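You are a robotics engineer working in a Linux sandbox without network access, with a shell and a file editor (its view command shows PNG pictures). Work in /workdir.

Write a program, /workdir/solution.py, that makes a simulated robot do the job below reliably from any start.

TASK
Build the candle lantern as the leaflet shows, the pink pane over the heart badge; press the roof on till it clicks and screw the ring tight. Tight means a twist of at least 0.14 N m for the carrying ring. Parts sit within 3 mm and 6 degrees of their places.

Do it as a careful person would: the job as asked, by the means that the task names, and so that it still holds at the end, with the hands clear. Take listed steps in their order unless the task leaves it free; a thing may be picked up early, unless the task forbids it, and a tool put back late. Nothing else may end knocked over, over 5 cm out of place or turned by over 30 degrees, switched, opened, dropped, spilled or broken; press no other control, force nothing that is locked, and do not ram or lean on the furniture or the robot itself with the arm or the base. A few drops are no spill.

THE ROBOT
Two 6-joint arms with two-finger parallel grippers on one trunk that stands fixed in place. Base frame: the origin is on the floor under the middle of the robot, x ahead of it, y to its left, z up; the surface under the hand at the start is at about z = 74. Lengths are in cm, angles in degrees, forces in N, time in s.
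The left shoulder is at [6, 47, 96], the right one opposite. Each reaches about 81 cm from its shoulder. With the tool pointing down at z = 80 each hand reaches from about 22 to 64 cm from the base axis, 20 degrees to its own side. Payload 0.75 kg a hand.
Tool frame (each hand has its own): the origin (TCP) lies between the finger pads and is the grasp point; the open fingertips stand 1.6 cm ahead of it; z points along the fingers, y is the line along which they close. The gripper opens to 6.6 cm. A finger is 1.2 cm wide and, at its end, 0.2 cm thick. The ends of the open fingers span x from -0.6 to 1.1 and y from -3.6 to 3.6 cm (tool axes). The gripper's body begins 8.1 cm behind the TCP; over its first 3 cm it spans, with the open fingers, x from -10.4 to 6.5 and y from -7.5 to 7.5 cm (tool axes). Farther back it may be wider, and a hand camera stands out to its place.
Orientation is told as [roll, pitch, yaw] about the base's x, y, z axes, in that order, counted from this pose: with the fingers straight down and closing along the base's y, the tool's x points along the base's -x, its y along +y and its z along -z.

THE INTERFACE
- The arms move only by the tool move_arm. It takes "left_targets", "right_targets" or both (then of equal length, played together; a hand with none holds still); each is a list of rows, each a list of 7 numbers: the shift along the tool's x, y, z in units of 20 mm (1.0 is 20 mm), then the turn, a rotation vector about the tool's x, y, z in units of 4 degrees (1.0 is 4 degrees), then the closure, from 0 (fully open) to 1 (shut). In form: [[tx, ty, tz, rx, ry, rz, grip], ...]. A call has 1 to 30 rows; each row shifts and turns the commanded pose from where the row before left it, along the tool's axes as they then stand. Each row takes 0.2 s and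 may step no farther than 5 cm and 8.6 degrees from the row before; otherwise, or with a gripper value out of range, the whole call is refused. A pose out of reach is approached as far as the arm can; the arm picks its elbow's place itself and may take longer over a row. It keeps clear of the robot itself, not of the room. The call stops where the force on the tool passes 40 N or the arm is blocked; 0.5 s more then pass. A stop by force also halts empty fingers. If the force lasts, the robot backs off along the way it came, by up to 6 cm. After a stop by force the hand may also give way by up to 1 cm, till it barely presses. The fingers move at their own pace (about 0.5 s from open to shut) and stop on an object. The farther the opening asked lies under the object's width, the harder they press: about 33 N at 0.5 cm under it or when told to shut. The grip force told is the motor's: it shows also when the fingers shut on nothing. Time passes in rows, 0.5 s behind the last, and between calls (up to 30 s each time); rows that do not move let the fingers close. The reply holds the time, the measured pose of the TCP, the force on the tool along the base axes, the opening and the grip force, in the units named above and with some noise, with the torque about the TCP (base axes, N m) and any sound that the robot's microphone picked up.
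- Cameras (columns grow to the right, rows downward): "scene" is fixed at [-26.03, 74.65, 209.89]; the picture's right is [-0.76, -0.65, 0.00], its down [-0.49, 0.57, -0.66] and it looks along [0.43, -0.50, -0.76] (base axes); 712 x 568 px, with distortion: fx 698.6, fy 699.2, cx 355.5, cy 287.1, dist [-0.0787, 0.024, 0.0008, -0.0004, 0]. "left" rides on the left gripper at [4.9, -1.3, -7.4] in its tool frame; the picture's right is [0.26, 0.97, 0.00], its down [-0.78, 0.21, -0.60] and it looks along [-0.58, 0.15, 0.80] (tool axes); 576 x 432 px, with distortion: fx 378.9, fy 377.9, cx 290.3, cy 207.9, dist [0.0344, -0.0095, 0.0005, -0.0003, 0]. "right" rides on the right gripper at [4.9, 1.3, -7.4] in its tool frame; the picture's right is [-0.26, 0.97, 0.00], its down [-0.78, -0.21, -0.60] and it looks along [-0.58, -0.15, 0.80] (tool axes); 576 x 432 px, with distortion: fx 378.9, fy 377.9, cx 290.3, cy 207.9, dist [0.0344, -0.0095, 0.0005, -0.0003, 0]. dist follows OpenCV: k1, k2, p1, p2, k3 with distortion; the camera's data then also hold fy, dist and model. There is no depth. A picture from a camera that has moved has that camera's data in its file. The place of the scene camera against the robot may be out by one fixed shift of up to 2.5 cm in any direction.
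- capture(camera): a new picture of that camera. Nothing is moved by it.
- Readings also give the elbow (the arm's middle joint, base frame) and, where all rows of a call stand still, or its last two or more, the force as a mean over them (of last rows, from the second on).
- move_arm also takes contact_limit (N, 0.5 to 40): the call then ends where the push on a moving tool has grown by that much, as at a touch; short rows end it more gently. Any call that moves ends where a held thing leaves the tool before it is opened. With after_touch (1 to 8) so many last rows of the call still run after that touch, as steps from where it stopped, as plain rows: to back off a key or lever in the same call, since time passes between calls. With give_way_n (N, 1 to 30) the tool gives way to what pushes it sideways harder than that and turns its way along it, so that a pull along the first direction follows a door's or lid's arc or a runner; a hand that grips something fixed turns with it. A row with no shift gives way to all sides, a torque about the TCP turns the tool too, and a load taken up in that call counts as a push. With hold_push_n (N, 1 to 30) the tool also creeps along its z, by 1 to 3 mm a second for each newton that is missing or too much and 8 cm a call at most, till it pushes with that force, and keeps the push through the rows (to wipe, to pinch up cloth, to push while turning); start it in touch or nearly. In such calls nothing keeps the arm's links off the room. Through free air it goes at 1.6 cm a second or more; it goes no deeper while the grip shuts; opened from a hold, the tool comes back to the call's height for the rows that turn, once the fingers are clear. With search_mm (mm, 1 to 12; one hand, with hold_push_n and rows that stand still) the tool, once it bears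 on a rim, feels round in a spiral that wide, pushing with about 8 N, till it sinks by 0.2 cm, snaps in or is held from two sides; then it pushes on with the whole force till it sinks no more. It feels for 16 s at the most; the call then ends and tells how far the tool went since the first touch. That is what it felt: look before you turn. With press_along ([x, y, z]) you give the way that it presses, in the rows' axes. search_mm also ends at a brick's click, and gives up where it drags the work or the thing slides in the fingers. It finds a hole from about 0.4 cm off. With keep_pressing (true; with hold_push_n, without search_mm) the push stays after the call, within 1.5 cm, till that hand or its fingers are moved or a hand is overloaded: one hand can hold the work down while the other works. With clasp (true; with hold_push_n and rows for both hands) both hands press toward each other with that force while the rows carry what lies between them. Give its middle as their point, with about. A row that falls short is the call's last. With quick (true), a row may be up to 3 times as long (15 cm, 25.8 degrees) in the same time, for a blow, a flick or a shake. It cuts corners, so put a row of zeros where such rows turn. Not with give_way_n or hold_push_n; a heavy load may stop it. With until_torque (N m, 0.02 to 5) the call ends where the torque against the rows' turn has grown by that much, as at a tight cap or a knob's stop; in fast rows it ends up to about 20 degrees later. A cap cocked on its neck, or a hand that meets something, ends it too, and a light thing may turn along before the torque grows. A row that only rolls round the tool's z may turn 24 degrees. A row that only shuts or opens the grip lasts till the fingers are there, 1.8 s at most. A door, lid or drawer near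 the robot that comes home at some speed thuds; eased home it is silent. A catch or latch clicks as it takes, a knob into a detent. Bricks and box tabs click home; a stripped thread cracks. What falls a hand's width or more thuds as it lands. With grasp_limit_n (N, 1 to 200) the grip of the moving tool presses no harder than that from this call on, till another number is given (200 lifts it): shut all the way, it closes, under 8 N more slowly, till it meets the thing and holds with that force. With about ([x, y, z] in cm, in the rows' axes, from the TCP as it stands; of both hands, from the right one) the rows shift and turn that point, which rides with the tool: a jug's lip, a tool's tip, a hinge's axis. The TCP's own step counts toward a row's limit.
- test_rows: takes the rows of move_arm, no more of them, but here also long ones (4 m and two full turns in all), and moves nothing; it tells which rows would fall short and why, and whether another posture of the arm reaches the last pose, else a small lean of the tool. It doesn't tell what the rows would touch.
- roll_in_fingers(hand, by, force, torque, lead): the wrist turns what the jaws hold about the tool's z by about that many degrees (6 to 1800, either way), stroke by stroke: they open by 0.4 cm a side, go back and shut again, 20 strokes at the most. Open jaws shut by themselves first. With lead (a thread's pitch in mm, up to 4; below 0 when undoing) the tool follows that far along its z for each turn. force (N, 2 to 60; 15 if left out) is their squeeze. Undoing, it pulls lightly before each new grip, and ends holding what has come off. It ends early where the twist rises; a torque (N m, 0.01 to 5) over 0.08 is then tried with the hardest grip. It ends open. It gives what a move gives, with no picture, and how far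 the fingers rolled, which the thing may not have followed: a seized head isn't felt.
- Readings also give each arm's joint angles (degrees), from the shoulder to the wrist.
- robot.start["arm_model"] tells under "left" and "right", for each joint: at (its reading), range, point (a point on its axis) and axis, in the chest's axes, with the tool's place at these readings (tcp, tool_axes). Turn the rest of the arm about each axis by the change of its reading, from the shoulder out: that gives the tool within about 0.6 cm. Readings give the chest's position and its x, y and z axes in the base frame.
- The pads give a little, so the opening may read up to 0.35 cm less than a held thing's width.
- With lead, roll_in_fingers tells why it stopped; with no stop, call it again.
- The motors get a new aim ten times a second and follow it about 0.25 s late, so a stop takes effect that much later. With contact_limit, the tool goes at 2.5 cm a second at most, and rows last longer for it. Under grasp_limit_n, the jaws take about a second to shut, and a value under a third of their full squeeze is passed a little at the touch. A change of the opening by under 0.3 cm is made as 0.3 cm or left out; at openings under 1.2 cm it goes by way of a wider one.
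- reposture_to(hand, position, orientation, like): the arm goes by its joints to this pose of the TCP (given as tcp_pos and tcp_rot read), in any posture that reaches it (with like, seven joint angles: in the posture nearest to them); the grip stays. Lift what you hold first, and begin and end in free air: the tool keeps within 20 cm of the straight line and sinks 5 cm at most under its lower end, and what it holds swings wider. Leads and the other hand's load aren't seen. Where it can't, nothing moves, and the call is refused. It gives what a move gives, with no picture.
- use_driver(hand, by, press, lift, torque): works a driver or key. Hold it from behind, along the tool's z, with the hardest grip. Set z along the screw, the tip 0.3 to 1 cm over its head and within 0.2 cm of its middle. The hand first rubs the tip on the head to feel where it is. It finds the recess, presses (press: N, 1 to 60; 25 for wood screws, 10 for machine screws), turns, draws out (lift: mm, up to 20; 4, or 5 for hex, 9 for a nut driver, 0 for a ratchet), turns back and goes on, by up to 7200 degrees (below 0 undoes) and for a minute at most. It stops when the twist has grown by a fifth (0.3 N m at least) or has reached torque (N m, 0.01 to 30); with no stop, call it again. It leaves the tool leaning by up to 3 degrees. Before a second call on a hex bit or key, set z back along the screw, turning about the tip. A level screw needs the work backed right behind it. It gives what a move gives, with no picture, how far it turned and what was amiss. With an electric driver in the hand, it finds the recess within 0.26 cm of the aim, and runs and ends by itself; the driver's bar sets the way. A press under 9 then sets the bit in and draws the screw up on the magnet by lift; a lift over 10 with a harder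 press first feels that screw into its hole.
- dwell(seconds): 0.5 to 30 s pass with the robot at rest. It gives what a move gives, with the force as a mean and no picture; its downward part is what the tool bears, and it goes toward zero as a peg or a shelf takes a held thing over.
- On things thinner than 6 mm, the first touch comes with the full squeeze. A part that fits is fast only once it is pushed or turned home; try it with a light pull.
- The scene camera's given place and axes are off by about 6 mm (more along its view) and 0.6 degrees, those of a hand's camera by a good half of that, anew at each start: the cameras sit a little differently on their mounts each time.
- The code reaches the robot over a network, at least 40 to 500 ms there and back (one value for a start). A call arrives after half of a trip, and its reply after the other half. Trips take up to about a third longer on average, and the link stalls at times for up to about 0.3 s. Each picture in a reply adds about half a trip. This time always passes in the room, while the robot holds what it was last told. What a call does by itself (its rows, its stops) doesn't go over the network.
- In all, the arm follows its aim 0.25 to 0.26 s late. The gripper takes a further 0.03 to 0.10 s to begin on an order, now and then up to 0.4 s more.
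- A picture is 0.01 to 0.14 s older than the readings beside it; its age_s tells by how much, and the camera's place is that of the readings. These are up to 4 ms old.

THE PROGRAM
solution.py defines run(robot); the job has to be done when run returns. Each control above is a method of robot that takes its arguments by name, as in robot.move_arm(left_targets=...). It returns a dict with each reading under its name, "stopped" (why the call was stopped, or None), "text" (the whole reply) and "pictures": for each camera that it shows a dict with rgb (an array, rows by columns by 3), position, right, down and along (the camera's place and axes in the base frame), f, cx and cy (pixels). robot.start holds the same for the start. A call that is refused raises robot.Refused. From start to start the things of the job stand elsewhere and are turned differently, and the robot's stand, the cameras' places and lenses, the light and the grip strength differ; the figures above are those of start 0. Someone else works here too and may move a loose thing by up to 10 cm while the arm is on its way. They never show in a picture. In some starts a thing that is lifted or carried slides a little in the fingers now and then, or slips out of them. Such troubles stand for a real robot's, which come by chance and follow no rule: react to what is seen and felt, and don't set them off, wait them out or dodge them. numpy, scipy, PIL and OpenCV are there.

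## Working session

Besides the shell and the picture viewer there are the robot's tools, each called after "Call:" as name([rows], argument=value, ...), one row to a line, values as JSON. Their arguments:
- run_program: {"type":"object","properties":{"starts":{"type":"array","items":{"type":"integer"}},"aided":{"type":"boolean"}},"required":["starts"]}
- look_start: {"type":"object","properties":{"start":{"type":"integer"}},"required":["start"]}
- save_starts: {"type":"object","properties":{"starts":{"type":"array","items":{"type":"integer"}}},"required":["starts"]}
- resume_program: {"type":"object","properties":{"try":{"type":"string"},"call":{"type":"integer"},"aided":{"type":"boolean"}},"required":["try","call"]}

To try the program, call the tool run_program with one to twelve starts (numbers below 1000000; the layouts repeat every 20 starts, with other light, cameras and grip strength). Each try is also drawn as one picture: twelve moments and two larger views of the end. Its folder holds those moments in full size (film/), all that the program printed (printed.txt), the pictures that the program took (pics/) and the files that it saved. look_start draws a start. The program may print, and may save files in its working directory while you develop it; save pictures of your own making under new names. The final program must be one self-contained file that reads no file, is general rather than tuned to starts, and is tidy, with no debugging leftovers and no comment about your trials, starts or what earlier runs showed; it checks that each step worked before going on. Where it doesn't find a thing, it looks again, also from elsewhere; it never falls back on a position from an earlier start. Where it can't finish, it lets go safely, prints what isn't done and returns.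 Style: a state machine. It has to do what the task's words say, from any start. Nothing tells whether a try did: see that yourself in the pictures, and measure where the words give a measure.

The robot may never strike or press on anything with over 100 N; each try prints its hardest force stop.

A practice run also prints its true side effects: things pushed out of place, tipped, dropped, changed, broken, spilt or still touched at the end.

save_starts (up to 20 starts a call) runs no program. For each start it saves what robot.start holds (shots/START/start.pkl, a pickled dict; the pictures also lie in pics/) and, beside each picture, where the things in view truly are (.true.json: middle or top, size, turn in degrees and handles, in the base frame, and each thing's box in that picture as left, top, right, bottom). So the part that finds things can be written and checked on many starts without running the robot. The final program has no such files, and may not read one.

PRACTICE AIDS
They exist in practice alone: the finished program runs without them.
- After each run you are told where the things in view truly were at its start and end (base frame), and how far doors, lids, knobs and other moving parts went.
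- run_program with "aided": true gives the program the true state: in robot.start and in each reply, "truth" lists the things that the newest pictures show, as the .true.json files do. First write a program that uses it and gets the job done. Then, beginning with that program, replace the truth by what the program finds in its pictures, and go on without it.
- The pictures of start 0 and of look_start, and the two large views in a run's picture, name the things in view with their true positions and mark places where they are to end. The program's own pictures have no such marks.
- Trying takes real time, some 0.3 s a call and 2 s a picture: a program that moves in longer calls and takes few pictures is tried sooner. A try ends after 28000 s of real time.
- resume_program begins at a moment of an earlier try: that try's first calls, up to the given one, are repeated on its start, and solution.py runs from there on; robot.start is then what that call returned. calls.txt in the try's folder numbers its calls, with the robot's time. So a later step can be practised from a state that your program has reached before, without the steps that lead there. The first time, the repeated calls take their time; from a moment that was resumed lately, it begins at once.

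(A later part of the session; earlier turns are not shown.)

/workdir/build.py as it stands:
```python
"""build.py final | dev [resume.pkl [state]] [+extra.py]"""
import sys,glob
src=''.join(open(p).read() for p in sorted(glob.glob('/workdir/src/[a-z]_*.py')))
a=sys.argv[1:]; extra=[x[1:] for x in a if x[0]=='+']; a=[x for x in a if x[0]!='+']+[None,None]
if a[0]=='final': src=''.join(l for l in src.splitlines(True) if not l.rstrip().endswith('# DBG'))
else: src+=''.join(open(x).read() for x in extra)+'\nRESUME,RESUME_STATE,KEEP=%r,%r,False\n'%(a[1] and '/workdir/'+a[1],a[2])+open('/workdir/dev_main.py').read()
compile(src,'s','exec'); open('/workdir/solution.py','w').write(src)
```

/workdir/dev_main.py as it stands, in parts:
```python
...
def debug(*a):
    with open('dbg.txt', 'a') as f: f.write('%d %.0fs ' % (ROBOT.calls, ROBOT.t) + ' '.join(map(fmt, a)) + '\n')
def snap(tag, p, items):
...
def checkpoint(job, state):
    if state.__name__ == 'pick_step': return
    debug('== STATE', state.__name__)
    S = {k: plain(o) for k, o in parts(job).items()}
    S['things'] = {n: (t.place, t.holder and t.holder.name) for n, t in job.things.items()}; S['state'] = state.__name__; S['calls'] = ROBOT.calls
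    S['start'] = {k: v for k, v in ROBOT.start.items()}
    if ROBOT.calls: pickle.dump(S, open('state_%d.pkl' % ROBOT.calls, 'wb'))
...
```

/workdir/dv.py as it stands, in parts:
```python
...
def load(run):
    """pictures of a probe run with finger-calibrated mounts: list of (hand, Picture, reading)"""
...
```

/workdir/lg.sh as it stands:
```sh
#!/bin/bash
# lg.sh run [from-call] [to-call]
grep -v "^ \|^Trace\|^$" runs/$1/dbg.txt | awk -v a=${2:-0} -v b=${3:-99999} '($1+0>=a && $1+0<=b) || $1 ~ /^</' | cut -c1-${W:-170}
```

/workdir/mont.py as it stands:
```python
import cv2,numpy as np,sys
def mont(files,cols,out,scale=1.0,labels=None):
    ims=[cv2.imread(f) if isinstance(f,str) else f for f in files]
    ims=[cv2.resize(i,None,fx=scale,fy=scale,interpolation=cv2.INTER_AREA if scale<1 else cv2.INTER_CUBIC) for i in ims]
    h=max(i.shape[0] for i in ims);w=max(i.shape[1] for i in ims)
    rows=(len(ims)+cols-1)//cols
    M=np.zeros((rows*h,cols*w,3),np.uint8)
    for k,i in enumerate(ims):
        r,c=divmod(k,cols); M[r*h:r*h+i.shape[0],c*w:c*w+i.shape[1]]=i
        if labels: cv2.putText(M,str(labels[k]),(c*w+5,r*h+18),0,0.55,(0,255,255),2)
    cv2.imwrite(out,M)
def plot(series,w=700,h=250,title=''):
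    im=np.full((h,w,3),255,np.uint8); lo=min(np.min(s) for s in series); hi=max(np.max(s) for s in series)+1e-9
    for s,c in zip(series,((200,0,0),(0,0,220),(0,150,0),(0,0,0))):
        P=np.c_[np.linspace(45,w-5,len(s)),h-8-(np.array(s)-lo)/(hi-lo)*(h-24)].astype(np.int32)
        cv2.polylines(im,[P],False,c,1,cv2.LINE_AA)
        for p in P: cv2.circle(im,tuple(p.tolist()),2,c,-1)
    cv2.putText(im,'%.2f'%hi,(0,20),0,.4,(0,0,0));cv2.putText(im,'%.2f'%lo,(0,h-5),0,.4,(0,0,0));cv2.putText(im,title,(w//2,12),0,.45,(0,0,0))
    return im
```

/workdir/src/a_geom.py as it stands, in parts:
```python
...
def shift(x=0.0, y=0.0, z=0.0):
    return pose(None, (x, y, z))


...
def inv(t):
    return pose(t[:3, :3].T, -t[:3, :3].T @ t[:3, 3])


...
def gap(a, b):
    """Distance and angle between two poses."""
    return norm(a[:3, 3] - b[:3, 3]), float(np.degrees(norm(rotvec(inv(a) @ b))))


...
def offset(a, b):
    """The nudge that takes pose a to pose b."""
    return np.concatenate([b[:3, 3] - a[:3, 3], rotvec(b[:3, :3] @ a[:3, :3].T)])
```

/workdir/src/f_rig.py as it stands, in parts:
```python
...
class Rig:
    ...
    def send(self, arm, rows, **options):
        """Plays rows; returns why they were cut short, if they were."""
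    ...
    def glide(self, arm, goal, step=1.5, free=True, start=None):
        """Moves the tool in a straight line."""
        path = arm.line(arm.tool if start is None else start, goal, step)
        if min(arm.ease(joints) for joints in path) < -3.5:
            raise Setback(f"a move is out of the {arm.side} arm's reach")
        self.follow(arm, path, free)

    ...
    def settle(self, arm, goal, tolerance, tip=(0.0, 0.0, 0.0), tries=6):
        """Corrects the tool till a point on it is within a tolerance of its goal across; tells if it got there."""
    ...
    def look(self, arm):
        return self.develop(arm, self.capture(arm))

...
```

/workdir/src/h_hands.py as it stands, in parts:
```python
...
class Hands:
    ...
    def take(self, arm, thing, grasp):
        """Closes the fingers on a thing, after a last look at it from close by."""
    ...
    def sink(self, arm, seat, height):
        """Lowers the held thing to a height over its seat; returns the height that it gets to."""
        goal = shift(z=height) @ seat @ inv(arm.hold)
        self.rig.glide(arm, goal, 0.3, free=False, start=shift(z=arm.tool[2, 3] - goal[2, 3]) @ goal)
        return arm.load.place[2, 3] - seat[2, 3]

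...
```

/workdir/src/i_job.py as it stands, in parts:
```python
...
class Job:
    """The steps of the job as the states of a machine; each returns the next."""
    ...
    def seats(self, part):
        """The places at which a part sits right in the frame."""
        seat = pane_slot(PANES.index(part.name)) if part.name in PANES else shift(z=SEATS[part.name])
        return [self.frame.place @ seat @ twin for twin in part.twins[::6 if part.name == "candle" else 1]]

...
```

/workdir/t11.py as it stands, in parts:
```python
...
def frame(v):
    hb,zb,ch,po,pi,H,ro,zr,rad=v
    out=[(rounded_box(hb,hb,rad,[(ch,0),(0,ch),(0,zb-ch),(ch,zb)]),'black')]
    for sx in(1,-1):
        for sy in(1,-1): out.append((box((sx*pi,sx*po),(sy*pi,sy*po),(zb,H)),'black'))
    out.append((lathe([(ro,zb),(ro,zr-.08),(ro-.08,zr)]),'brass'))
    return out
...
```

```bash
cd /workdir && cat src/i_*.py; cat off.py
```

```text
# ----------------------------------------------------------------------------------------------
# The job
# ----------------------------------------------------------------------------------------------
ORDER = ["candle", *PANES, "roof", "ring"]
PANE_SEAT, SEATS = 1.6, {"candle": 1.8, "roof": 11.05, "ring": 11.05 + KNOB_TOP}  # heights in the frame


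def pane_slot(index):
    return turn(Z, 90 * index) @ shift(0, -GROOVE, PANE_SEAT)


def pane_grasps():
    return [Grasp(shift(z=PANE_HEIGHT - 1.2) @ hand_down(0, lean), 0.3, 2.0, abs(lean) / 5)
            for lean in (-30, -20, -10, 0, 10, 20, 30, 38, 45)]


def post_grasps():
    middle = (POST_IN + POST_OUT) / 2
    return [Grasp(turn(Z, 90 * side) @ shift(-middle, end * middle, 6.0) @ hand_down(0, lean), POST_OUT - POST_IN, 3.0)
            for side in range(4) for end in (1, -1) for lean in (25, 35, 45, 58)]


def candle_grasps():
    return [Grasp(shift(z=CANDLE_HEIGHT - 0.7) @ hand_down(0), 2 * CANDLE_RADIUS, 5.6)]


def raising_candle_grasps():
    return [Grasp(shift(z=3.4) @ hand_down(0, lean) @ shift(z=-0.3), 2 * CANDLE_RADIUS, 5.8, abs(abs(lean) - 45) / 3)
            for lean in (-55, -50, -45, -40, 40, 45, 50, 55)]


def moving_candle_grasps():
    return [Grasp(shift(z=CANDLE_HEIGHT / 2) @ hand_down(0, lean) @ shift(z=-0.4), 2 * CANDLE_RADIUS, opening,
                  abs(abs(lean) - 90) / 3 - opening) for lean in (-110, -90, -70, 70, 90, 110) for opening in (5.8, 4.8)]


def roof_grasps():
    return [Grasp(shift(z=4.3) @ hand_down(yaw, lean) @ shift(z=-0.8), 3.0, 5.0, abs(lean) / 3)
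            for yaw in (0, 45) for lean in (0, 12, 24)]


def ring_grasps():
    return [Grasp(shift(z=LOOP_MIDDLE + 0.5) @ hand_down(90), 2 * LOOP_OUTER, 5.4)]


def raising_ring_grasps():
    return [Grasp(shift(z=LOOP_MIDDLE) @ hand_down(90, lean) @ shift(z=-1.15), 2 * LOOP_OUTER, 5.4)
            for lean in (-62, -57, -52, -47, 47, 52, 57, 62)]


def moving_ring_grasps():
    """Grasps square to the loop: across it, across the collar, or with one finger inside the loop."""
    flat, grasps = shift(z=LOOP_MIDDLE) @ turn(X, -90), []
    for lean in (0, -12, 12, -25, 25):
        for yaw in (90, 270):
            grasps += [Grasp(flat @ hand_down(yaw + turned, lean) @ shift(z=-1.25), 2 * LOOP_OUTER, 5.2,
                             abs(lean) / 5 + abs(turned) / 10) for turned in (0, -25, 25, -45, 45)]
            grasps += [Grasp(shift(z=0.5) @ turn(Z, roll) @ turn(X, -90) @ hand_down(yaw, lean) @ shift(z=-1.05), 2.04, 3.4,
                             2 + abs(lean) / 5) for roll in (0, -15, 15, -30, 30)]
            grasps += [Grasp(flat @ turn(Z, turned) @ shift(x=1.6 * side) @ hand_down(yaw, lean) @ shift(z=-1.3), 0.6, 1.8,
                             15 + abs(lean) / 5) for turned in (0, -40, 40) for side in (1, -1)]
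    return grasps


class Job:
    """The steps of the job as the states of a machine; each returns the next."""

    def __init__(self, robot):
        self.things = make_things()
        self.rig = Rig(robot, self.things)
        self.eyes = Eyes(self.rig)
        self.hands = Hands(self.rig, self.eyes)
        self.frame, self.left, self.right = self.things["frame"], self.rig.left, self.rig.right
        self.site = None  # where the frame was last brought
        self.setbacks = 0

    # -- What comes next

    @property
    def part(self):
        return next((self.things[name] for name in ORDER if self.things[name].holder is None), None)

    def survey(self):
        self.eyes.survey()
        return self.pick_step

    def check_frame(self):
        self.eyes.confirm_frame()
        return self.pick_step

    def pick_step(self):
        if self.stretch(self.frame.place) > 57.0 and (self.site is None or gap(self.site, self.frame.place)[0] > 2.5):
            return self.bring_frame
        part = self.part
        if part is None:
            return None
        if part not in (self.left.load, self.right.load):
            return self.fetch_part
        return self.fit_pane if part.name in PANES else getattr(self, "fit_" + part.name)

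    def recover(self):
        """Gets the hands clear after a setback."""
        for arm in self.rig.arms:
            if arm.load and not self.hands.holds(arm):
                arm.load = None
            self.rig.park(arm)
        return self.survey if self.eyes.table_edge is None else self.check_frame

    # -- Bringing the frame within reach of both hands

    def stretch(self, place):
        """How far from its shoulder a wrist has to go at the most for a frame at this place."""
        lean = np.radians(25)
        wrists = [[apply(place @ pane_slot(index), (way * HAND * np.sin(lean), 0, 19.5 + HAND * np.cos(lean)))
                   for way in (1, -1)] for index in range(4)]
        return max(np.linalg.norm(wrists - self.left.shoulder, axis=2).min(1).max(),
                   norm(apply(place, (21.5 + HAND) * Z) - self.right.shoulder))

    def frame_room(self, place):
        """How far a frame at this place is from other things and from the table's edge."""
        room = apply(place, box((-5, 5), (-5, 5), (0,)))[:, 0].min() - self.eyes.table_edge + 1.0
        for thing in others_than(self.frame, self.things):
            room = separation((self.frame.body, place), (thing.body, thing.place), room)
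        return room

    def plan_move(self):
        """The arm, grasp and course that take the frame to the best place that it can be slid to."""
        start, yaw = self.frame.place, yaw_of(self.frame.place)
        sites = [upright(x, y, TABLE, yaw + turned) for x in np.arange(28, 48, 1.5) for y in np.arange(-16, 10, 1.5)
                 for turned in range(-45, 46, 15)]
        costs = [max(self.stretch(site), 55.0) + 0.02 * sum(gap(start, site)) for site in sites]
        least = min(self.frame_room(start) - 0.2, 0.8)
        for index in np.argsort(costs):
            site = sites[index]
            if costs[index] > self.stretch(start):
                break
            if self.frame_room(site) < 1.5:
                continue
            for bend in (0, -4, 4, -8, 8):
                middle = shift(y=bend) @ blend(start, site, 0.5)
                course = [blend(a, b, share) for a, b in ((start, middle), (middle, site))
                          for share in np.linspace(0, 1, int(gap(a, b)[0]) + 3)[1:]]
                if all(self.frame_room(place) > least for place in course):
                    for arm in [arm for arm in self.rig.arms[::-1] if not arm.load]:
                        grasp, _ = self.hands.choose(arm, self.frame, [
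                            grasp for grasp in post_grasps() if self.can_lead(arm, grasp, course)], [site], 0.0)
                        if grasp:
                            return arm, grasp, course
                    break
        return None

    def can_lead(self, arm, grasp, course):
        return (np.isfinite(strain(arm, [place @ grasp.tool for place in course]))
                and all(self.hands.room(arm, self.frame, grasp, place, (0.0,)) > 0.3 for place in course[::2]))

    def bring_frame(self):
        plan, self.site = self.plan_move(), self.frame.place
        if plan is None:
            return self.pick_step
        arm, grasp, course = plan
        debug("move", arm.side, self.frame.place, course[-1], self.stretch(course[-1]))  # DBG
        self.site = course[-1]
        self.hands.take(arm, self.frame, grasp)
        try:
            self.rig.follow(arm, [arm.solve(place @ inv(arm.hold)) for place in course], free=False)
        finally:
            self.hands.let_go(arm, grasp.opening)
        return self.check_frame

    # -- Standing lying parts up

    def board_places(self, thing, stances):
        """Free places on the roof's board for a thing in some stances."""
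        board, places = self.things["roof board"], []
        others = [other for other in self.things.values() if other.place is not None and other not in (thing, board)]
        for x, y in ((0, 0), (-5, -8), (5, 8), (-5, -2), (5, 2), (0, -9), (0, 9), (-1, -4), (1, 4), (5.5, -2), (-5.5, 2)):
            spot = shift(*apply(board.place, (x, y, 0))[:2], TABLE + BOARD)
            if all(other.body.distance(apply(inv(other.place), apply(spot, [Z, 3 * Z])), 5.0) > 4.5 for other in others):
                places += [spot @ turn(Z, yaw) @ stance for yaw in range(0, 360, 30) for stance in stances]
        return places

    def raise_part(self, thing, raising, moving, standing, lying):
        """Stands a lying thing up on the board or, where the hand cannot get at it for that, lays it there."""
        arm, hands = self.right, self.hands
        grasp, place = hands.choose(arm, thing, raising, self.board_places(thing, standing), 3.0, 0.05)
        if grasp is None:
            grasp, place = hands.choose(arm, thing, moving, self.board_places(thing, lying), 3.0, 0.05)
        if grasp is None:
            raise Setback(f"the {thing.name} lies where the hand cannot take it")
        hands.take(arm, thing, grasp)
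        hands.lift(arm, 5.0)
        hands.set_down(arm, place)

    # -- The parts

    def seats(self, part):
        """The places at which a part sits right in the frame."""
        seat = pane_slot(PANES.index(part.name)) if part.name in PANES else shift(z=SEATS[part.name])
        return [self.frame.place @ seat @ twin for twin in part.twins[::6 if part.name == "candle" else 1]]

    def fetch_part(self):
        part, rig = self.part, self.rig
        arm = self.left if part.name in PANES else self.right
        rig.park(rig.other(arm))
        for each in rig.arms:
            rig.set_fingers(each, FULL_OPENING)
        self.eyes.locate(arm, part)
        if part.name == "candle" and abs(part.place[2, 2]) < 0.9:
            self.eyes.find_wick(arm, part)
            self.raise_part(part, raising_candle_grasps(), moving_candle_grasps(), [np.eye(4)],
                            [shift(z=CANDLE_RADIUS) @ turn(Y, 90) @ shift(z=-CANDLE_HEIGHT / 2)])
            return self.fetch_part
        if part.name == "ring" and part.place[2, 2] < 0.9:
            self.raise_part(part, raising_ring_grasps(), moving_ring_grasps(),
                            [shift(z=abs(tilt) / 55) @ turn(X, tilt) for tilt in (0, -7, 7)],
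                            [shift(z=1.22) @ turn(X, 102) @ shift(z=-2.3)])
            return self.fetch_part
        if part.name == "candle":
            part.place = upright(*part.middle[:2], part.middle[2] - CANDLE_HEIGHT / 2)
        grasps = {"candle": candle_grasps, "roof": roof_grasps, "ring": ring_grasps}.get(part.name, pane_grasps)()
        grasp, _ = self.hands.choose(arm, part, grasps, self.seats(part), self.mouth(part) + 1.0)
        if grasp is None:
            raise Setback(f"the {part.name} is out of reach")
        self.hands.take(arm, part, grasp)
        self.hands.lift(arm, 3.5)
        return self.pick_step

    @staticmethod
    def mouth(part):
        """How high over its seat a part is clear of the lantern."""
        return {"candle": POST_TOP - SEATS["candle"], "roof": 1.5, "ring": 1.0}.get(part.name, POST_TOP - PANE_SEAT)

    def hover(self, arm):
        """Brings the held part over the most convenient of its seats, and returns that."""
        part, height = arm.load, self.mouth(arm.load) + 1.2
        seat = min(self.seats(part), key=lambda seat: strain(arm, [shift(z=z) @ seat @ inv(arm.hold) for z in (0, height)]))
        self.rig.travel(arm, arm.solve(shift(z=height) @ seat @ inv(arm.hold)))
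        self.hands.check_hold(arm)
        return seat

    def leave(self, arm, seat):
        part = arm.load
        self.hands.let_go(arm, arm.grasp.opening)
        part.fit_to(self.frame, seat)
        return self.pick_step

    def fit_candle(self):
        arm, hands = self.right, self.hands
        seat = self.hover(arm)
        hands.watch(arm, self.frame, apply(seat, 8.0 * Z), (-35, 25), 28, (0.4, 0.4, 0.4, 3.0, 3.0, 1.0))
        self.rig.glide(arm, shift(z=self.mouth(arm.load)) @ seat @ inv(arm.hold))
        self.rig.glide(arm, shift(z=2.0) @ seat @ inv(arm.hold), 1.0)
        debug("in", hands.enter(arm, seat, 0.8, 1.0))  # DBG
        debug("seated", hands.sink(arm, seat, -0.5))  # DBG
        return self.leave(arm, seat)

    def fit_pane(self):
        arm, hands, mouth = self.left, self.hands, self.mouth(self.left.load)
        seat = self.hover(arm)
        for _ in range(3):
            hands.watch(arm, self.frame, apply(seat, 9.0 * Z), (-40, 20), 28, (0.4, 0.2, 0.4, 1.0, 4.0, 1.0))
            if hands.enter(arm, seat, mouth, 0.8):
                break
        else:
            raise Setback(f"the {arm.load.name} does not go into its grooves")
        self.rig.glide(arm, shift(z=1.0) @ seat @ inv(arm.hold), 0.8, free=False)
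        debug("seated", hands.sink(arm, seat, -0.4))  # DBG
        return self.leave(arm, seat)

    def fit_roof(self):
        arm, hands = self.right, self.hands
        seat = self.hover(arm)
        hands.watch(arm, self.frame, apply(seat, -1.0 * Z), (-35, 25), 28, (0.4, 0.4, 0.4, 4.0, 4.0, 4.0))
        return self.press_roof

    def press_roof(self):
        return None


def run(robot):
    job = Job(robot)
    state = job.survey
    state = resume(job, state)  # DBG
    while state:
        checkpoint(job, state)  # DBG
        try:
            state = state()
        except Setback as setback:
            debug("SETBACK", setback)  # DBG
            job.setbacks += 1
            state = job.recover if job.setbacks < 6 else None
import glob,pickle,time,re,ast,sys
from mont import mont
for f in sorted(glob.glob('/workdir/src/[a-z]_*.py')): exec(compile(open(f).read(),f,'exec'))
exec(open('/workdir/dev_main.py').read().split('run_job')[0])
def debug(*a): pass
NM={'lantern frame':'frame','lantern roof':'roof','carrying ring':'ring','cream lantern candle':'candle','lantern leaflet':'leaflet'}
def layouts():
    out={}
    for l in open('/workdir/t1.txt'):
        if l.startswith('---'): cur=out[int(l.split()[1])]={}
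        else:
            m=re.match(r'\s*([a-z ]+) (\[.*?\]) (\[.*?\]) (\S+) (\S+) (\[.*?\])',l)
            if m: cur[NM.get(m[1],m[1])]=[ast.literal_eval(m[k]) for k in range(2,7)]
    return out
def job_for(s):
    class R: start=pickle.load(open(f'/workdir/shots/{s}/start.pkl','rb'))
    job=Job(R)
    for a in job.rig.arms: a.joints=job.rig.rest(a,0.)
    for n,(c,size,yaw,tilt,ft) in layouts()[s].items():
        if n in job.things:
            t=job.things[n]; T=turn(Z,yaw)@turn(X,tilt); t.place=shift(*(c-apply(T,t.body.middle)))@T
            if n=='leaflet': t.place=upright(*c[:2],74,yaw)@shift(y=-9.65)
    return job
def load_snap(f):
    d,items,places=pickle.load(open(f,'rb')); p=Picture.__new__(Picture); p.__dict__.update(d); p.maps={}
    th=make_things()
    for n,T in places.items(): th[n].place=T
    return p,th,dict(items)
def load_state(f):
    S=pickle.load(open(f,'rb'))
    class R: start=S['start']
    job=Job(R); restore(job,S); return job
def load_pic(f):
    import json
    d=json.load(open(f[:-4]+'.json')); d['rgb']=cv2.imread(f)[...,::-1].copy(); return d
import dv
draw,crop=dv.draw,dv.crop
```

Call:
run_program(starts=[0,6,10,13])

```text
start 0: the program ran to its end; ended at 534 s after 247 calls; force stops 0; side effects: lantern roof is still touched; picture: runs/014_start0/film.png
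truly, at the start (base frame, cm): lantern frame middle [36.9, 5.3, 79.9], turned -138.0 degrees; cream lantern candle middle [30.0, -27.0, 78.1], turned -127.0 degrees; pink pane middle [45.1, 24.0, 80.3], turned -76.0 degrees; yellow pane middle [35.4, 21.6, 80.3], turned -76.0 degrees; blue pane middle [50.0, 25.2, 80.3], turned -76.0 degrees; green pane middle [40.3, 22.8, 80.3], turned -76.0 degrees; lantern roof middle [47.1, -24.9, 78.1], turned -158.0 degrees; carrying ring middle [41.0, -12.3, 75.9], turned 157.0 degrees; roof board middle [38.1, -17.2, 75.0], turned -71.0 degrees; pane board middle [42.7, 23.4, 75.5], turned -76.0 degrees
truly, at the end (base frame, cm): lantern frame middle [28.3, -1.1, 79.9], turned -125.0 degrees; cream lantern candle middle [28.4, -1.1, 78.5], turned -176.0 degrees; pink pane middle [25.1, 1.1, 80.6], turned -124.0 degrees; yellow pane middle [26.1, -4.4, 80.6], turned -34.0 degrees; blue pane middle [31.7, -3.4, 80.6], turned -124.0 degrees; green pane middle [30.7, 2.2, 80.6], turned -35.0 degrees; lantern roof middle [28.8, -0.9, 91.2], turned -124.0 degrees; carrying ring middle [41.0, -12.3, 75.9], turned 157.0 degrees; roof board middle [38.1, -17.2, 75.0], turned -71.0 degrees; pane board middle [42.6, 23.4, 75.5], turned -76.0 degrees; lantern leaflet middle [70.6, 11.3, 87.3], turned -77.0 degrees
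calls 247 t 533

start 6: the program ran to its end; ended at 709 s after 281 calls; force stops 0; side effects: lantern roof is still touched; picture: runs/014_start6/film.png
truly, at the start (base frame, cm): lantern frame middle [45.8, -1.4, 79.9], turned 99.0 degrees; cream lantern candle middle [35.3, -33.4, 75.9], turned 0.0 degrees; pink pane middle [42.6, 21.5, 80.3], turned -114.0 degrees; yellow pane middle [33.5, 25.7, 80.3], turned -114.0 degrees; blue pane middle [47.1, 19.5, 80.3], turned -114.0 degrees; green pane middle [38.0, 23.6, 80.3], turned -114.0 degrees; lantern roof middle [53.6, -26.8, 78.0], turned 148.0 degrees; carrying ring middle [42.5, -15.1, 75.9], turned 31.0 degrees; pane board middle [40.3, 22.6, 75.5], turned -114.0 degrees; roof board middle [43.7, -19.5, 75.0], turned -89.0 degrees
truly, at the end (base frame, cm): lantern frame middle [32.4, -1.2, 79.9], turned 85.0 degrees; cream lantern candle middle [32.3, -1.2, 78.5], turned 13.0 degrees; pink pane middle [36.3, -1.6, 80.6], turned -95.0 degrees; yellow pane middle [32.7, 2.8, 80.6], turned -5.0 degrees; blue pane middle [28.4, -0.9, 80.6], turned 85.0 degrees; green pane middle [32.0, -5.2, 80.6], turned -5.0 degrees; lantern roof middle [32.4, -1.5, 90.7], turned 177.0 degrees; carrying ring middle [42.5, -15.1, 75.9], turned 31.0 degrees; roof board middle [43.7, -19.5, 75.0], turned -89.0 degrees; pane board middle [40.2, 22.6, 75.5], turned -114.0 degrees
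calls 281 t 707

start 10: the program ran to its end; ended at 725 s after 307 calls; force stops 0; side effects: none; picture: runs/014_start10/film.png
truly, at the start (base frame, cm): lantern frame middle [54.6, -10.5, 79.9], turned -32.0 degrees; cream lantern candle middle [30.9, -42.2, 75.9], turned 145.0 degrees; pink pane middle [49.6, 13.1, 80.3], turned -108.0 degrees; yellow pane middle [40.1, 16.2, 80.3], turned -108.0 degrees; blue pane middle [54.4, 11.6, 80.3], turned -108.0 degrees; green pane middle [44.8, 14.6, 80.3], turned -108.0 degrees; lantern roof middle [56.6, -39.1, 78.3], turned 171.0 degrees; carrying ring middle [41.3, -36.6, 76.0], turned -173.0 degrees; pane board middle [47.2, 13.9, 75.5], turned -108.0 degrees; roof board middle [47.3, -33.2, 75.0], turned -110.0 degrees
truly, at the end (base frame, cm): lantern frame middle [33.5, -1.2, 79.9], turned -15.0 degrees; cream lantern candle middle [33.6, -1.1, 78.5], turned -128.0 degrees; pink pane middle [32.5, -5.0, 80.6], turned -15.0 degrees; yellow pane middle [40.1, 16.2, 80.3], turned -108.0 degrees; blue pane middle [54.4, 11.6, 80.3], turned -108.0 degrees; green pane middle [44.8, 14.6, 80.3], turned -108.0 degrees; lantern roof middle [56.6, -39.1, 78.3], turned 171.0 degrees; carrying ring middle [41.3, -36.6, 76.0], turned -173.0 degrees; pane board middle [47.2, 13.9, 75.5], turned -108.0 degrees; lantern leaflet middle [75.0, -5.6, 87.3], turned -87.0 degrees; roof board middle [47.3, -33.2, 75.0], turned -110.0 degrees
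calls 307 t 725

start 13: the program ran to its end; ended at 553 s after 255 calls; force stops 0; side effects: lantern roof is still touched; picture: runs/014_start13/film.png
truly, at the start (base frame, cm): lantern frame middle [47.7, 2.7, 79.9], turned 82.0 degrees; cream lantern candle middle [44.4, -12.3, 78.1], turned 131.0 degrees; pink pane middle [47.7, 20.9, 80.3], turned -104.0 degrees; yellow pane middle [38.0, 23.3, 80.3], turned -104.0 degrees; blue pane middle [52.6, 19.7, 80.3], turned -104.0 degrees; green pane middle [42.9, 22.1, 80.3], turned -104.0 degrees; lantern roof middle [46.1, -29.1, 78.2], turned 102.0 degrees; carrying ring middle [53.3, -9.2, 75.3], turned -28.0 degrees; pane board middle [45.3, 21.5, 75.5], turned -104.0 degrees; roof board middle [43.6, -19.9, 75.0], turned -82.0 degrees
truly, at the end (base frame, cm): lantern frame middle [28.5, -1.5, 79.9], turned 82.0 degrees; cream lantern candle middle [28.3, -1.4, 78.5], turned -148.0 degrees; pink pane middle [32.4, -2.1, 80.6], turned -98.0 degrees; yellow pane middle [29.0, 2.5, 80.6], turned -9.0 degrees; blue pane middle [24.5, -0.9, 80.6], turned -98.0 degrees; green pane middle [27.8, -5.4, 80.6], turned -9.0 degrees; lantern roof middle [28.7, -1.2, 91.2], turned -99.0 degrees; carrying ring middle [53.3, -9.2, 75.3], turned -28.0 degrees; roof board middle [43.6, -19.9, 75.0], turned -82.0 degrees; pane board middle [45.2, 21.5, 75.5], turned -104.0 degrees
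calls 255 t 553
```

```bash
cd /workdir && for s in 0 6 13; do echo "--- $s"; ./lg.sh 014_start$s | grep -E "STATE|SETBACK|REPLY|hover|sunk|seated|gauged| in " | cut -c1-110 | awk '{printf "%s | ", $0} END {print ""}' | sed 's/== STATE/\n/g' | cut -c1-420; done
```

```text
--- 0
0 0s 
 survey | 38 92s 
 bring_frame | 50 124s 
 check_frame | 66 164s 
 fetch_part | 77 183s 
 fit_candle | 87 202s gauged [-1.1 -0.5 -0.9 -0.5 0.1 0.0] [0.3 0.3 0.6 0.5 0.5 1.0] | 92 212s hover [0.4 0.2 3.3] | 93 214s sunk [0.5 -0.4 -8.9] | 93 214s in True | 94 216s seated -0.27 | 96 220s 
 fetch_part | 111 249s 
 fit_pane | 120 270s gauged [-1.9 -0.3 1.4 -0.1 0.2 0.6] [0.6 0.6 0.7 0.5 0.5 0.5] | 125 278s hover [1.5 1.1 2.5] | 126 280s sunk [-0.2 0.9 -9.2] | 128 286s seated 0.02 | 130 289s 
 fetch_part | 144 316s 
 fit_pane | 151 337s gauged [0.9 0.7 -1.0 -0.3 -0.2 0.3] [0.6 0.7 0.8 0.5 0.4 0.7] | 153 340s hover [-0.4 -0.2 1.8] | 154 343s sunk [0.4 -1.3 -5.3] | 156 349s seated -0.03 | 158 352s 
 fetch_part | 173 382s 
 fit_pane | 179 396s gauged [-1.3 -1.0 0.9 -0.1 0.3 0.4] [0.7 0.6 0.8 0.5 0.5 0.5] | 184 404s hover [-0.5 0.4 2.5] | 185 406s sunk [0.3 0.7 -8.0] | 187 412s seated 0.02 | 189 415s 
 fetch_part | 204 445s 
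 fit_pane | 212 462s gauged [-0.2 1.2 0.1 0.0 -0.1 0.7] [0.6 0.6 0.7 0.4 0.5 0.5] | 217 470s hover [2.2 -0.3 3.2] | 218 472s sunk [0.5 -0.0 -12.0] | 220 478s seated -0.04 | 222 481s 
 fetch_part | 237 513s 
 fit_roof | 247 533s gauged [-0.4 1.6 -0.1 -0.2 -0.4 0.3] [0.6 0.6 0.6 0.3 0.3 0.5] | 247 533s 
 press_roof | 
--- 6
0 0s 
 survey | 44 134s 
 bring_frame | 55 160s 
 check_frame | 69 197s 
 fetch_part | 89 249s 
 fetch_part | 103 281s 
 fit_candle | 113 304s gauged [1.8 -1.3 0.3 -0.3 0.5 0.0] [0.4 0.3 0.6 0.6 0.4 1.0] | 117 314s hover [-0.7 -0.1 3.6] | 118 317s sunk [0.1 -1.1 -4.2] | 120 320s hover [-0.0 -0.3 1.4] | 121 323s sunk [0.7 -1.2 -4.0] | 126 331s hover [-0.8 1.0 2.0] | 127 334s sunk [0.9 -1.1 -3.9] | 128 336s hover [-0.5 0.2 0.9] | 129 338s sunk [1.0 -1.0 -3.5] | 130 340s in False | 131 343s seated 0.40 | 133 347s 
 fetch_part | 147 378s 
 fit_pane | 154 395s gauged [0.5 -1.8 2.2 0.1 -0.1 -0.2] [0.6 0.6 0.8 0.5 0.5 0.5] | 157 401s hover [0.1 0.2 1.0] | 158 404s sunk [0.6 0.6 -6.9] | 160 410s seated 0.06 | 162 414s 
 fetch_part | 175 445s 
 fit_pane | 185 473s gauged [1.0 0.7 0.7 0.2 0.3 0.1] [0.6 0.6 0.8 0.5 0.5 0.5] | 190 482s hover [-0.7 1.9 3.9] | 191 485s sunk [0.6 -1.0 -7.8] | 193 491s seated -0.07 | 195 495s 
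 fetch_part | 208 525s 
 fit_pane | 217 551s gauged [0.8 0.7 1.0 -0.2 0.1 -0.3] [0.8 0.8 1.0 0.6 0.6 0.7] | 220 557s hover [-0.6 0.0 3.5] | 221 559s sunk [0.8 1.0 -7.1] | 223 566s seated -0.04 | 225 570s 
 fetch_part | 238 598s 
 fit_pane | 251 637s gauged [0.6 -0.0 1.6 0.2 0.4 0.0] [0.7 0.6 0.8 0.5 0.5 0.5] | 256 647s hover [-0.4 -1.1 0.7] | 257 649s sunk [-0.4 -0.4 -8.8] | 259 656s seated 0.01 | 261 660s 
 fetch_part | 274 692s 
 fit_roof | 281 707s gauged [-1.2 -0.4 -4.4 -0.2 0.0 1.8] [0.6 0.8 0.7 0.3 0.3 0.5] | 281 707s 
 press_roof | 
--- 13
0 0s 
 survey | 44 117s 
 bring_frame | 53 137s 
 check_frame | 69 173s 
 fetch_part | 81 194s 
 fit_candle | 92 215s gauged [1.8 -1.0 0.6 -0.2 0.2 0.0] [0.3 0.3 0.6 0.7 0.4 1.0] | 96 223s hover [-0.2 0.4 2.9] | 97 225s sunk [0.0 -0.6 -8.9] | 97 225s in True | 98 227s seated -0.24 | 100 230s 
 fetch_part | 114 255s 
 fit_pane | 120 268s gauged [0.5 -0.8 2.8 0.2 -0.1 -0.1] [0.6 0.6 0.8 0.5 0.5 0.5] | 123 273s hover [0.0 -0.4 0.8] | 124 275s sunk [0.2 1.4 -6.6] | 126 280s seated 0.05 | 128 284s 
 fetch_part | 142 312s 
 fit_pane | 150 331s gauged [2.2 0.9 0.5 0.2 -0.2 0.2] [0.5 0.7 0.8 0.5 0.4 0.6] | 153 336s hover [0.3 0.4 2.7] | 154 338s sunk [-1.5 2.8 -1.1] | 159 345s hover [-0.9 1.0 3.0] | 160 347s sunk [-0.4 -1.1 -8.8] | 162 352s seated -0.09 | 164 356s 
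 fetch_part | 180 387s 
 fit_pane | 189 407s gauged [0.7 0.8 1.5 -0.1 0.2 -0.1] [0.7 0.6 0.7 0.5 0.6 0.5] | 191 411s hover [-0.0 0.4 1.9] | 192 413s sunk [-0.6 0.4 -9.4] | 194 418s seated -0.01 | 196 422s 
 fetch_part | 210 448s 
 fit_pane | 222 483s gauged [1.7 0.9 0.7 0.2 0.1 0.2] [0.7 0.6 0.7 0.5 0.5 0.4] | 227 490s hover [-0.9 1.8 2.6] | 228 492s sunk [-0.4 -2.3 -6.5] | 230 498s seated -0.08 | 232 502s 
 fetch_part | 245 531s 
 fit_roof | 255 553s gauged [1.8 1.4 0.6 0.2 0.3 -0.2] [0.7 1.4 1.0 0.5 0.4 0.7] | 255 553s 
 press_roof | 
```

```bash
cd /workdir && ./lg.sh 014_start10 120 | cut -c1-150 | tail -70
```

```text
165 387s seated -0.10
167 390s == STATE fetch_part
173 403s inspect pink pane 2 (0.98 186 <49.75 12.69 75.30 y71.9 t0.4>)
173 403s chosen pink pane 12.38 <49.71 12.73 84.10 y73.2 t149.8> <32.46 -5.24 84.40 y164.4 t150.0> 0.30
176 409s last look pink pane (0.85 143 [-0.2 -0.1 -0.5 -0.0 -0.1 -0.3])
180 416s closed 0.19 0.30 [0.3 0.2 -0.8 0.5 -0.3 -0.2]
181 418s == STATE fit_pane
195 456s gauge right 269 0.93 [0.2 0.2 -0.1 0.0 -0.2 -0.0] (100 0.93 [0.4 0.6 1.0 -0.0 0.2 0.6])
195 456s gauge right 171 0.91 [-0.1 0.2 -0.3 0.0 -0.0 0.1] (123 0.88 [0.5 1.4 0.3 0.6 0.0 -0.1])
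195 456s gauged [0.2 0.6 0.9 0.1 0.2 0.4] [0.9 0.6 0.8 0.5 0.6 0.5]
200 464s hover [-0.3 1.8 1.2]
201 466s sunk [-0.4 -0.5 -6.9]
203 472s seated 0.02
205 476s == STATE fetch_part
212 492s inspect yellow pane 2 (0.97 187 <40.25 15.81 75.32 y71.9 t0.4>)
212 492s chosen yellow pane 8.94 <40.19 15.84 84.12 y73.6 t150.0> <37.45 -2.43 84.40 y74.4 t150.0> 0.30
215 498s last look yellow pane None
215 498s SETBACK the yellow pane is no longer where it was
215 498s == STATE recover
216 502s == STATE check_frame
219 507s sight left (289 0.85) 0.09 True
221 511s sight left (313 0.92) 0.14 True
223 517s sight left (177 0.65) 11.16 True
226 526s sight right (301 0.89) 0.32 True
228 530s sight right (266 0.88) 0.38 True
230 536s sight right (292 0.86) 0.44 True
231 541s == STATE fetch_part
235 549s inspect yellow pane 2 (0.94 183 <40.21 15.83 75.25 y72.0 t0.1>)
235 549s chosen yellow pane 8.76 <40.23 15.83 84.05 y71.4 t150.0> <37.45 -2.42 84.40 y74.4 t150.0> 0.30
238 555s last look yellow pane None
238 555s SETBACK the yellow pane is no longer where it was
238 555s == STATE recover
239 559s == STATE check_frame
242 564s sight left (287 0.84) 0.15 True
244 568s sight left (314 0.90) 0.25 True
246 574s sight left (171 0.63) 10.96 True
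249 583s sight right (304 0.88) 0.27 True
251 587s sight right (270 0.89) 0.37 True
253 593s sight right (297 0.89) 0.31 True
254 598s == STATE fetch_part
258 606s inspect yellow pane 2 (0.88 173 <40.16 15.87 75.30 y71.9 t0.3>)
258 606s chosen yellow pane 8.82 <40.20 15.86 84.10 y70.9 t150.0> <37.45 -2.42 84.40 y74.4 t150.0> 0.30
261 611s last look yellow pane None
261 611s SETBACK the yellow pane is no longer where it was
261 611s == STATE recover
262 616s == STATE check_frame
265 621s sight left (292 0.85) 0.16 True
267 625s sight left (306 0.89) 0.10 True
269 631s sight left (185 0.69) 11.66 True
272 640s sight right (301 0.87) 0.23 True
274 644s sight right (269 0.90) 0.49 True
276 650s sight right (296 0.88) 0.46 True
277 655s == STATE fetch_part
281 663s inspect yellow pane 2 (0.85 165 <40.15 15.86 75.21 y72.0 t0.6>)
281 663s chosen yellow pane 8.99 <40.25 15.84 84.01 y69.7 t150.0> <37.46 -2.42 84.40 y74.5 t150.0> 0.30
284 668s last look yellow pane None
284 668s SETBACK the yellow pane is no longer where it was
284 668s == STATE recover
285 673s == STATE check_frame
288 678s sight left (287 0.84) 0.09 True
290 682s sight left (313 0.92) 0.16 True
292 688s sight left (181 0.66) 6.68 True
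295 697s sight right (303 0.88) 0.28 True
297 701s sight right (268 0.88) 0.23 True
299 707s sight right (303 0.89) 0.78 True
300 712s == STATE fetch_part
304 719s inspect yellow pane 2 (0.89 173 <40.14 15.88 75.19 y72.0 t0.7>)
304 719s chosen yellow pane 9.05 <40.25 15.85 83.99 y69.3 t149.9> <37.46 -2.43 84.40 y74.4 t150.0> 0.30
307 725s last look yellow pane None
307 725s SETBACK the yellow pane is no longer where it was
```

```bash
cd /workdir && ls runs/014_start10/*take* && ./lg.sh 014_start10 60 170 | grep -E "SETBACK|STATE|REPLY|sunk|seated|wick|chosen|closed" | cut -c1-140; python - <<'E'
import cv2,glob
from mont import mont
fs=sorted(glob.glob('runs/014_start10/s*take.jpg'))
ims=[cv2.imread(f) for f in [x for x in fs if 's215' in x or 's176' in x]]
import numpy as np
cv2.imwrite('v/a.png',np.hstack(ims)[::1,::1])
E
```

```text
runs/014_start10/s042a_take.jpg
runs/014_start10/s042a_take.pkl
runs/014_start10/s083a_take.jpg
runs/014_start10/s083a_take.pkl
runs/014_start10/s118a_take.jpg
runs/014_start10/s118a_take.pkl
runs/014_start10/s137a_take.jpg
runs/014_start10/s137a_take.pkl
runs/014_start10/s176a_take.jpg
runs/014_start10/s176a_take.pkl
runs/014_start10/s215a_take.jpg
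runs/014_start10/s215a_take.pkl
runs/014_start10/s238a_take.jpg
runs/014_start10/s238a_take.pkl
runs/014_start10/s261a_take.jpg
runs/014_start10/s261a_take.pkl
runs/014_start10/s284a_take.jpg
runs/014_start10/s284a_take.pkl
runs/014_start10/s307a_take.jpg
runs/014_start10/s307a_take.pkl
80 197s == STATE bring_frame
80 197s chosen frame 24.97 <55.59 -9.78 80.00 y60.6 t155.0> <35.31 -5.75 80.00 y75.6 t155.0> 1.18
86 209s closed 1.18 1.18 [-0.3 0.1 -0.8 0.2 0.0 0.0]
89 218s == STATE check_frame
105 258s == STATE fetch_part
112 276s wick 1 0.01
115 285s wick -1 -0.16
115 285s chosen candle 18.43 <30.23 -42.92 76.03 y-125.0 t144.2> <46.86 -27.93 78.77 y-30.0 t125.0> 3.80
121 299s closed 3.65 3.80 [3.1 -0.4 -0.8 -0.2 -0.1 -0.2]
128 317s == STATE fetch_part
134 328s chosen candle 4.97 <47.39 -27.99 80.20 y0.0 t180.0> <33.55 -1.34 80.85 y0.0 t180.0> 3.80
140 339s closed 3.67 3.80 [-0.7 -0.2 -1.7 -0.1 0.2 -0.3]
141 342s == STATE fit_candle
159 377s sunk [2.3 -3.4 -0.4]
164 385s sunk [-0.4 0.0 -8.3]
165 387s seated -0.10
167 390s == STATE fetch_part
```

View /workdir/v/a.png

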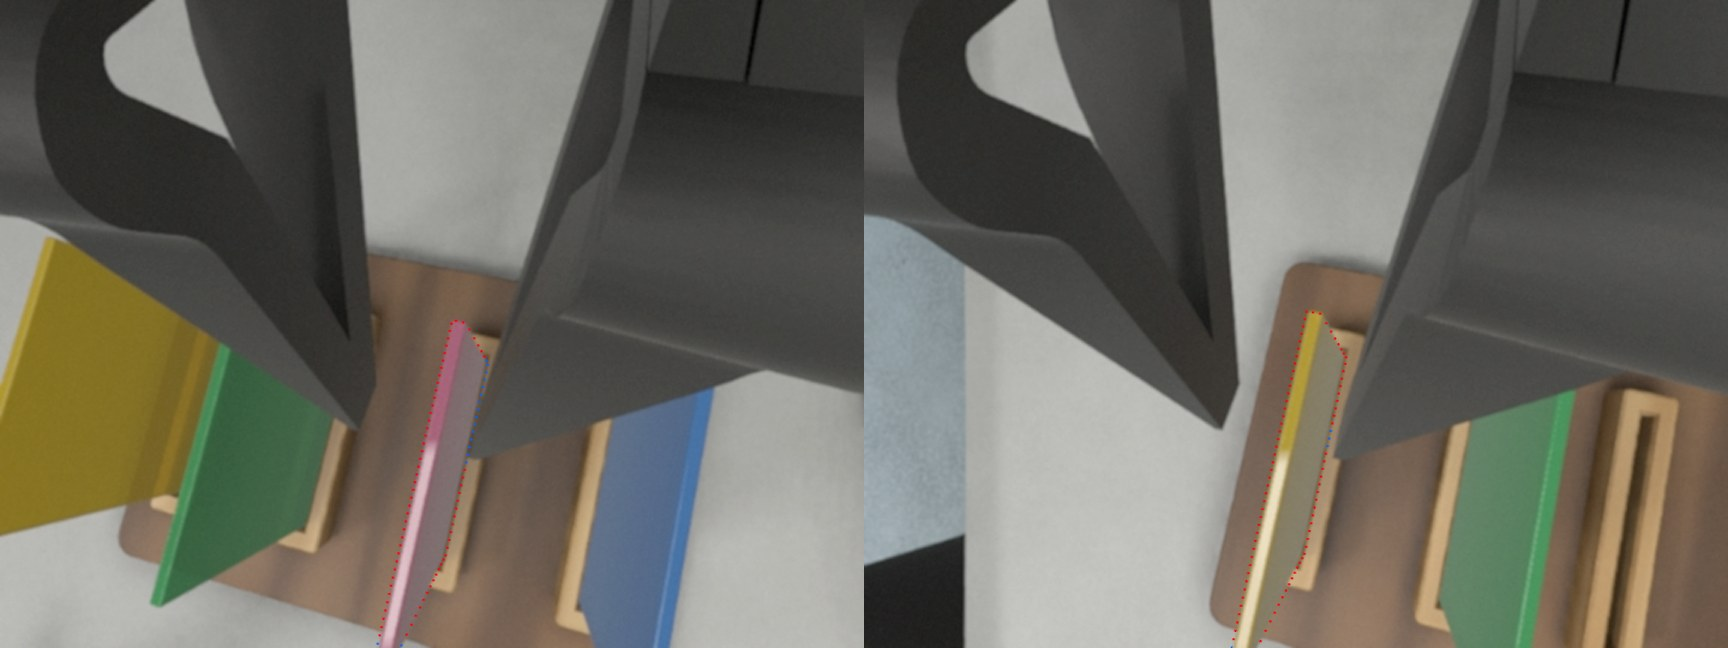

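```bash
cd /workdir && ls runs/014_start0/state_* runs/014_start6/state_* | tr '\n' ' '; tail -3 runs/014_start0/calls.txt | cut -c1-200
cat > x1.py <<'E'
def _rep(self, tag, arm, seat):
    r = self.rig.reply
    debug(tag, offset(seat, arm.load.place)[:3] @ seat[:3, :3] * 10, np.degrees(offset(seat, arm.load.place)[3:]), 'F', np.array(r['right_contact_force']), 'T', np.array(r['right_torque'])*100, arm.opening, r['stopped'])
def _press(self):
    arm, hands, rig = self.right, self.hands, self.rig
    seat = min(self.seats(arm.load), key=lambda s: gap(s, arm.load.place)[1])
    rig.glide(arm, shift(z=1.0) @ seat @ inv(arm.hold), 0.7)
    rig.settle(arm, shift(z=1.0) @ seat @ inv(arm.hold), 0.07, arm.hold[:3, 3], 4)
    _rep(self, 'hover', arm, seat)
    for h in (0.4, 0.0, -0.5, -1.0):
        hands.sink(arm, seat, h); _rep(self, 'sunk %.1f' % h, arm, seat)
    for f in (8, 14, 20, 28):
        rig.send(arm, [[0.0] * 6 + [arm.grip]] * 15, hold_push_n=f); _rep(self, 'push %d' % f, arm, seat)
        debug(rig.reply['text'][:1500].replace('\n', ' // ') if f == 8 else [k for k in rig.reply if not k.startswith(('left', 'right', 'chest'))])
    rig.send(arm, [[0.0] * 6 + [arm.grip]] * 5); _rep(self, 'still', arm, seat)
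    snap('after', rig.look(self.left), [(self.frame, self.frame.place), (arm.load, seat)])
    return None
Job.press_roof = _press
E
python build.py dev runs/014_start0/state_247.pkl +x1.py
```

```text
runs/014_start0/state_111.pkl runs/014_start0/state_130.pkl runs/014_start0/state_144.pkl runs/014_start0/state_158.pkl runs/014_start0/state_173.pkl runs/014_start0/state_189.pkl runs/014_start0/state_204.pkl runs/014_start0/state_222.pkl runs/014_start0/state_237.pkl runs/014_start0/state_247.pkl runs/014_start0/state_38.pkl runs/014_start0/state_50.pkl runs/014_start0/state_66.pkl runs/014_start0/state_77.pkl runs/014_start0/state_96.pkl runs/014_start6/state_103.pkl runs/014_start6/state_133.pkl runs/014_start6/state_147.pkl runs/014_start6/state_162.pkl runs/014_start6/state_175.pkl runs/014_start6/state_195.pkl runs/014_start6/state_208.pkl runs/014_start6/state_225.pkl runs/014_start6/state_238.pkl runs/014_start6/state_261.pkl runs/014_start6/state_274.pkl runs/014_start6/state_281.pkl runs/014_start6/state_44.pkl runs/014_start6/state_55.pkl runs/014_start6/state_69.pkl runs/014_start6/state_89.pkl 245 533.1 s move_arm
246 533.2 s capture
247 533.4 s capture
```

Call:
resume_program(try="014_start0", call=247)

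```text
start 0: the program ran to its end; ended at 564 s after 15 calls; force stops 0; side effects: lantern roof is still touched; picture: runs/015_start0/film.png
truly, at the start (base frame, cm): lantern frame middle [36.9, 5.3, 79.9], turned -138.0 degrees; cream lantern candle middle [30.0, -27.0, 78.1], turned -127.0 degrees; pink pane middle [45.1, 24.0, 80.3], turned -76.0 degrees; yellow pane middle [35.4, 21.6, 80.3], turned -76.0 degrees; blue pane middle [50.0, 25.2, 80.3], turned -76.0 degrees; green pane middle [40.3, 22.8, 80.3], turned -76.0 degrees; lantern roof middle [47.1, -24.9, 78.1], turned -158.0 degrees; carrying ring middle [41.0, -12.3, 75.9], turned 157.0 degrees; roof board middle [38.1, -17.2, 75.0], turned -71.0 degrees; pane board middle [42.7, 23.4, 75.5], turned -76.0 degrees
truly, at the end (base frame, cm): lantern frame middle [28.4, -0.9, 80.0], turned -125.0 degrees; pink pane middle [25.2, 1.3, 80.7], turned -124.0 degrees; green pane middle [30.8, 2.4, 80.6], turned -35.0 degrees; lantern roof middle [28.6, -0.8, 88.3], turned -125.0 degrees; carrying ring middle [41.0, -12.3, 75.9], turned 157.0 degrees; roof board middle [38.1, -17.2, 75.0], turned -71.0 degrees; pane board middle [42.6, 23.4, 75.5], turned -76.0 degrees; lantern leaflet middle [70.6, 11.3, 87.3], turned -77.0 degrees
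calls 262 t 564
```

```bash
cd /workdir && W=1600 ./lg.sh 015_start0
```

```text
247 0s == STATE _press
252 541s hover [0.4 0.2 8.5] [-0.0 -0.1 -0.2] F [-1.4 -2.3 -2.3] T [5.0 -5.0 -3.0] 2.88 None
253 543s sunk 0.4 [-0.0 0.2 1.2] [-0.1 0.1 -0.0] F [0.9 3.6 -0.8] T [-7.0 9.0 3.0] 2.88 None
254 544s sunk 0.0 [0.0 0.6 1.1] [0.0 -0.2 0.1] F [1.6 4.4 4.5] T [-35.0 16.0 1.0] 2.88 None
255 546s sunk -0.5 [-0.3 1.0 0.9] [0.2 -0.1 0.1] F [1.1 1.5 8.1] T [-32.0 19.0 -7.0] 2.88 None
256 548s sunk -1.0 [-0.4 1.2 1.0] [0.4 -0.2 -0.0] F [-1.9 -4.0 10.9] T [-19.0 4.0 -9.0] 2.88 None
257 552s push 8 [-0.4 1.3 1.1] [0.4 -0.2 -0.0] F [-2.8 -4.3 8.4] T [-26.0 3.0 -2.0] 2.88 None
257 552s time_s: 551.6 // left_tcp_pos: [26.6, 16.9, 101.48] // left_tcp_rot: [-6.6, -26.5, -82.5] // left_contact_force: [0.7, -0.5, 0.1] // left_mean force: [1.05, -0.8, -0.27] // left_torque: [0.01, -0.03, -0.04] // left_opening: 6.59 // left_finger_force: 0.1 // left_joint angles: [44.1, -9.1, 0.0, 113.2, 24.6, 61.1, -49.2] // left_elbow: [6.8, 46.2, 126.6] // right_tcp_pos: [28.7, -1.72, 90.39] // right_tcp_rot: [-1.6, 2.3, -36.2] // right_contact_force: [-2.8, -4.3, 8.4] // right_mean force: [-2.59, -4.41, 8.65] // right_torque: [-0.26, 0.03, -0.02] // right_opening: 2.88 // right_finger_force: 33.2 // right_joint angles: [62.4, 34.5, 0.0, 69.1, 2.7, 77.7, 97.8] // right_elbow: [16.21, -27.6, 117.4] // right joints allow a turn about the tool's z of: [70.0, -270.0] // chest position: [-0.02, -0.03, 96.01] // chest axes: [[1.0, 0.0, 0.0001], [0.0, 1.0, 0.0001], [-0.0001, -0.0001, 1.0]]
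258 555s push 14 [-0.6 1.9 1.0] [0.6 -0.2 -0.0] F [-2.1 -4.0 13.9] T [-40.0 17.0 -6.0] 2.90 None
258 555s (stopped text time_s pictures)
259 559s push 20 [-0.3 3.4 0.8] [1.2 -0.5 -0.0] F [-2.1 -5.5 20.1] T [-53.0 32.0 1.0] 2.91 None
259 559s (stopped text time_s pictures)
260 562s REPLY move_arm None {'heard': 'snap'}
260 562s push 28 [-0.6 5.9 0.1] [2.0 -1.1 -0.0] F [-3.3 -5.7 29.4] T [-65.0 34.0 1.0] 2.94 None
260 562s (stopped text time_s heard pictures)
261 564s still [-0.6 5.9 0.1] [2.0 -1.1 -0.0] F [-6.4 -10.6 26.1] T [-48.0 28.0 0] 2.94 None
```

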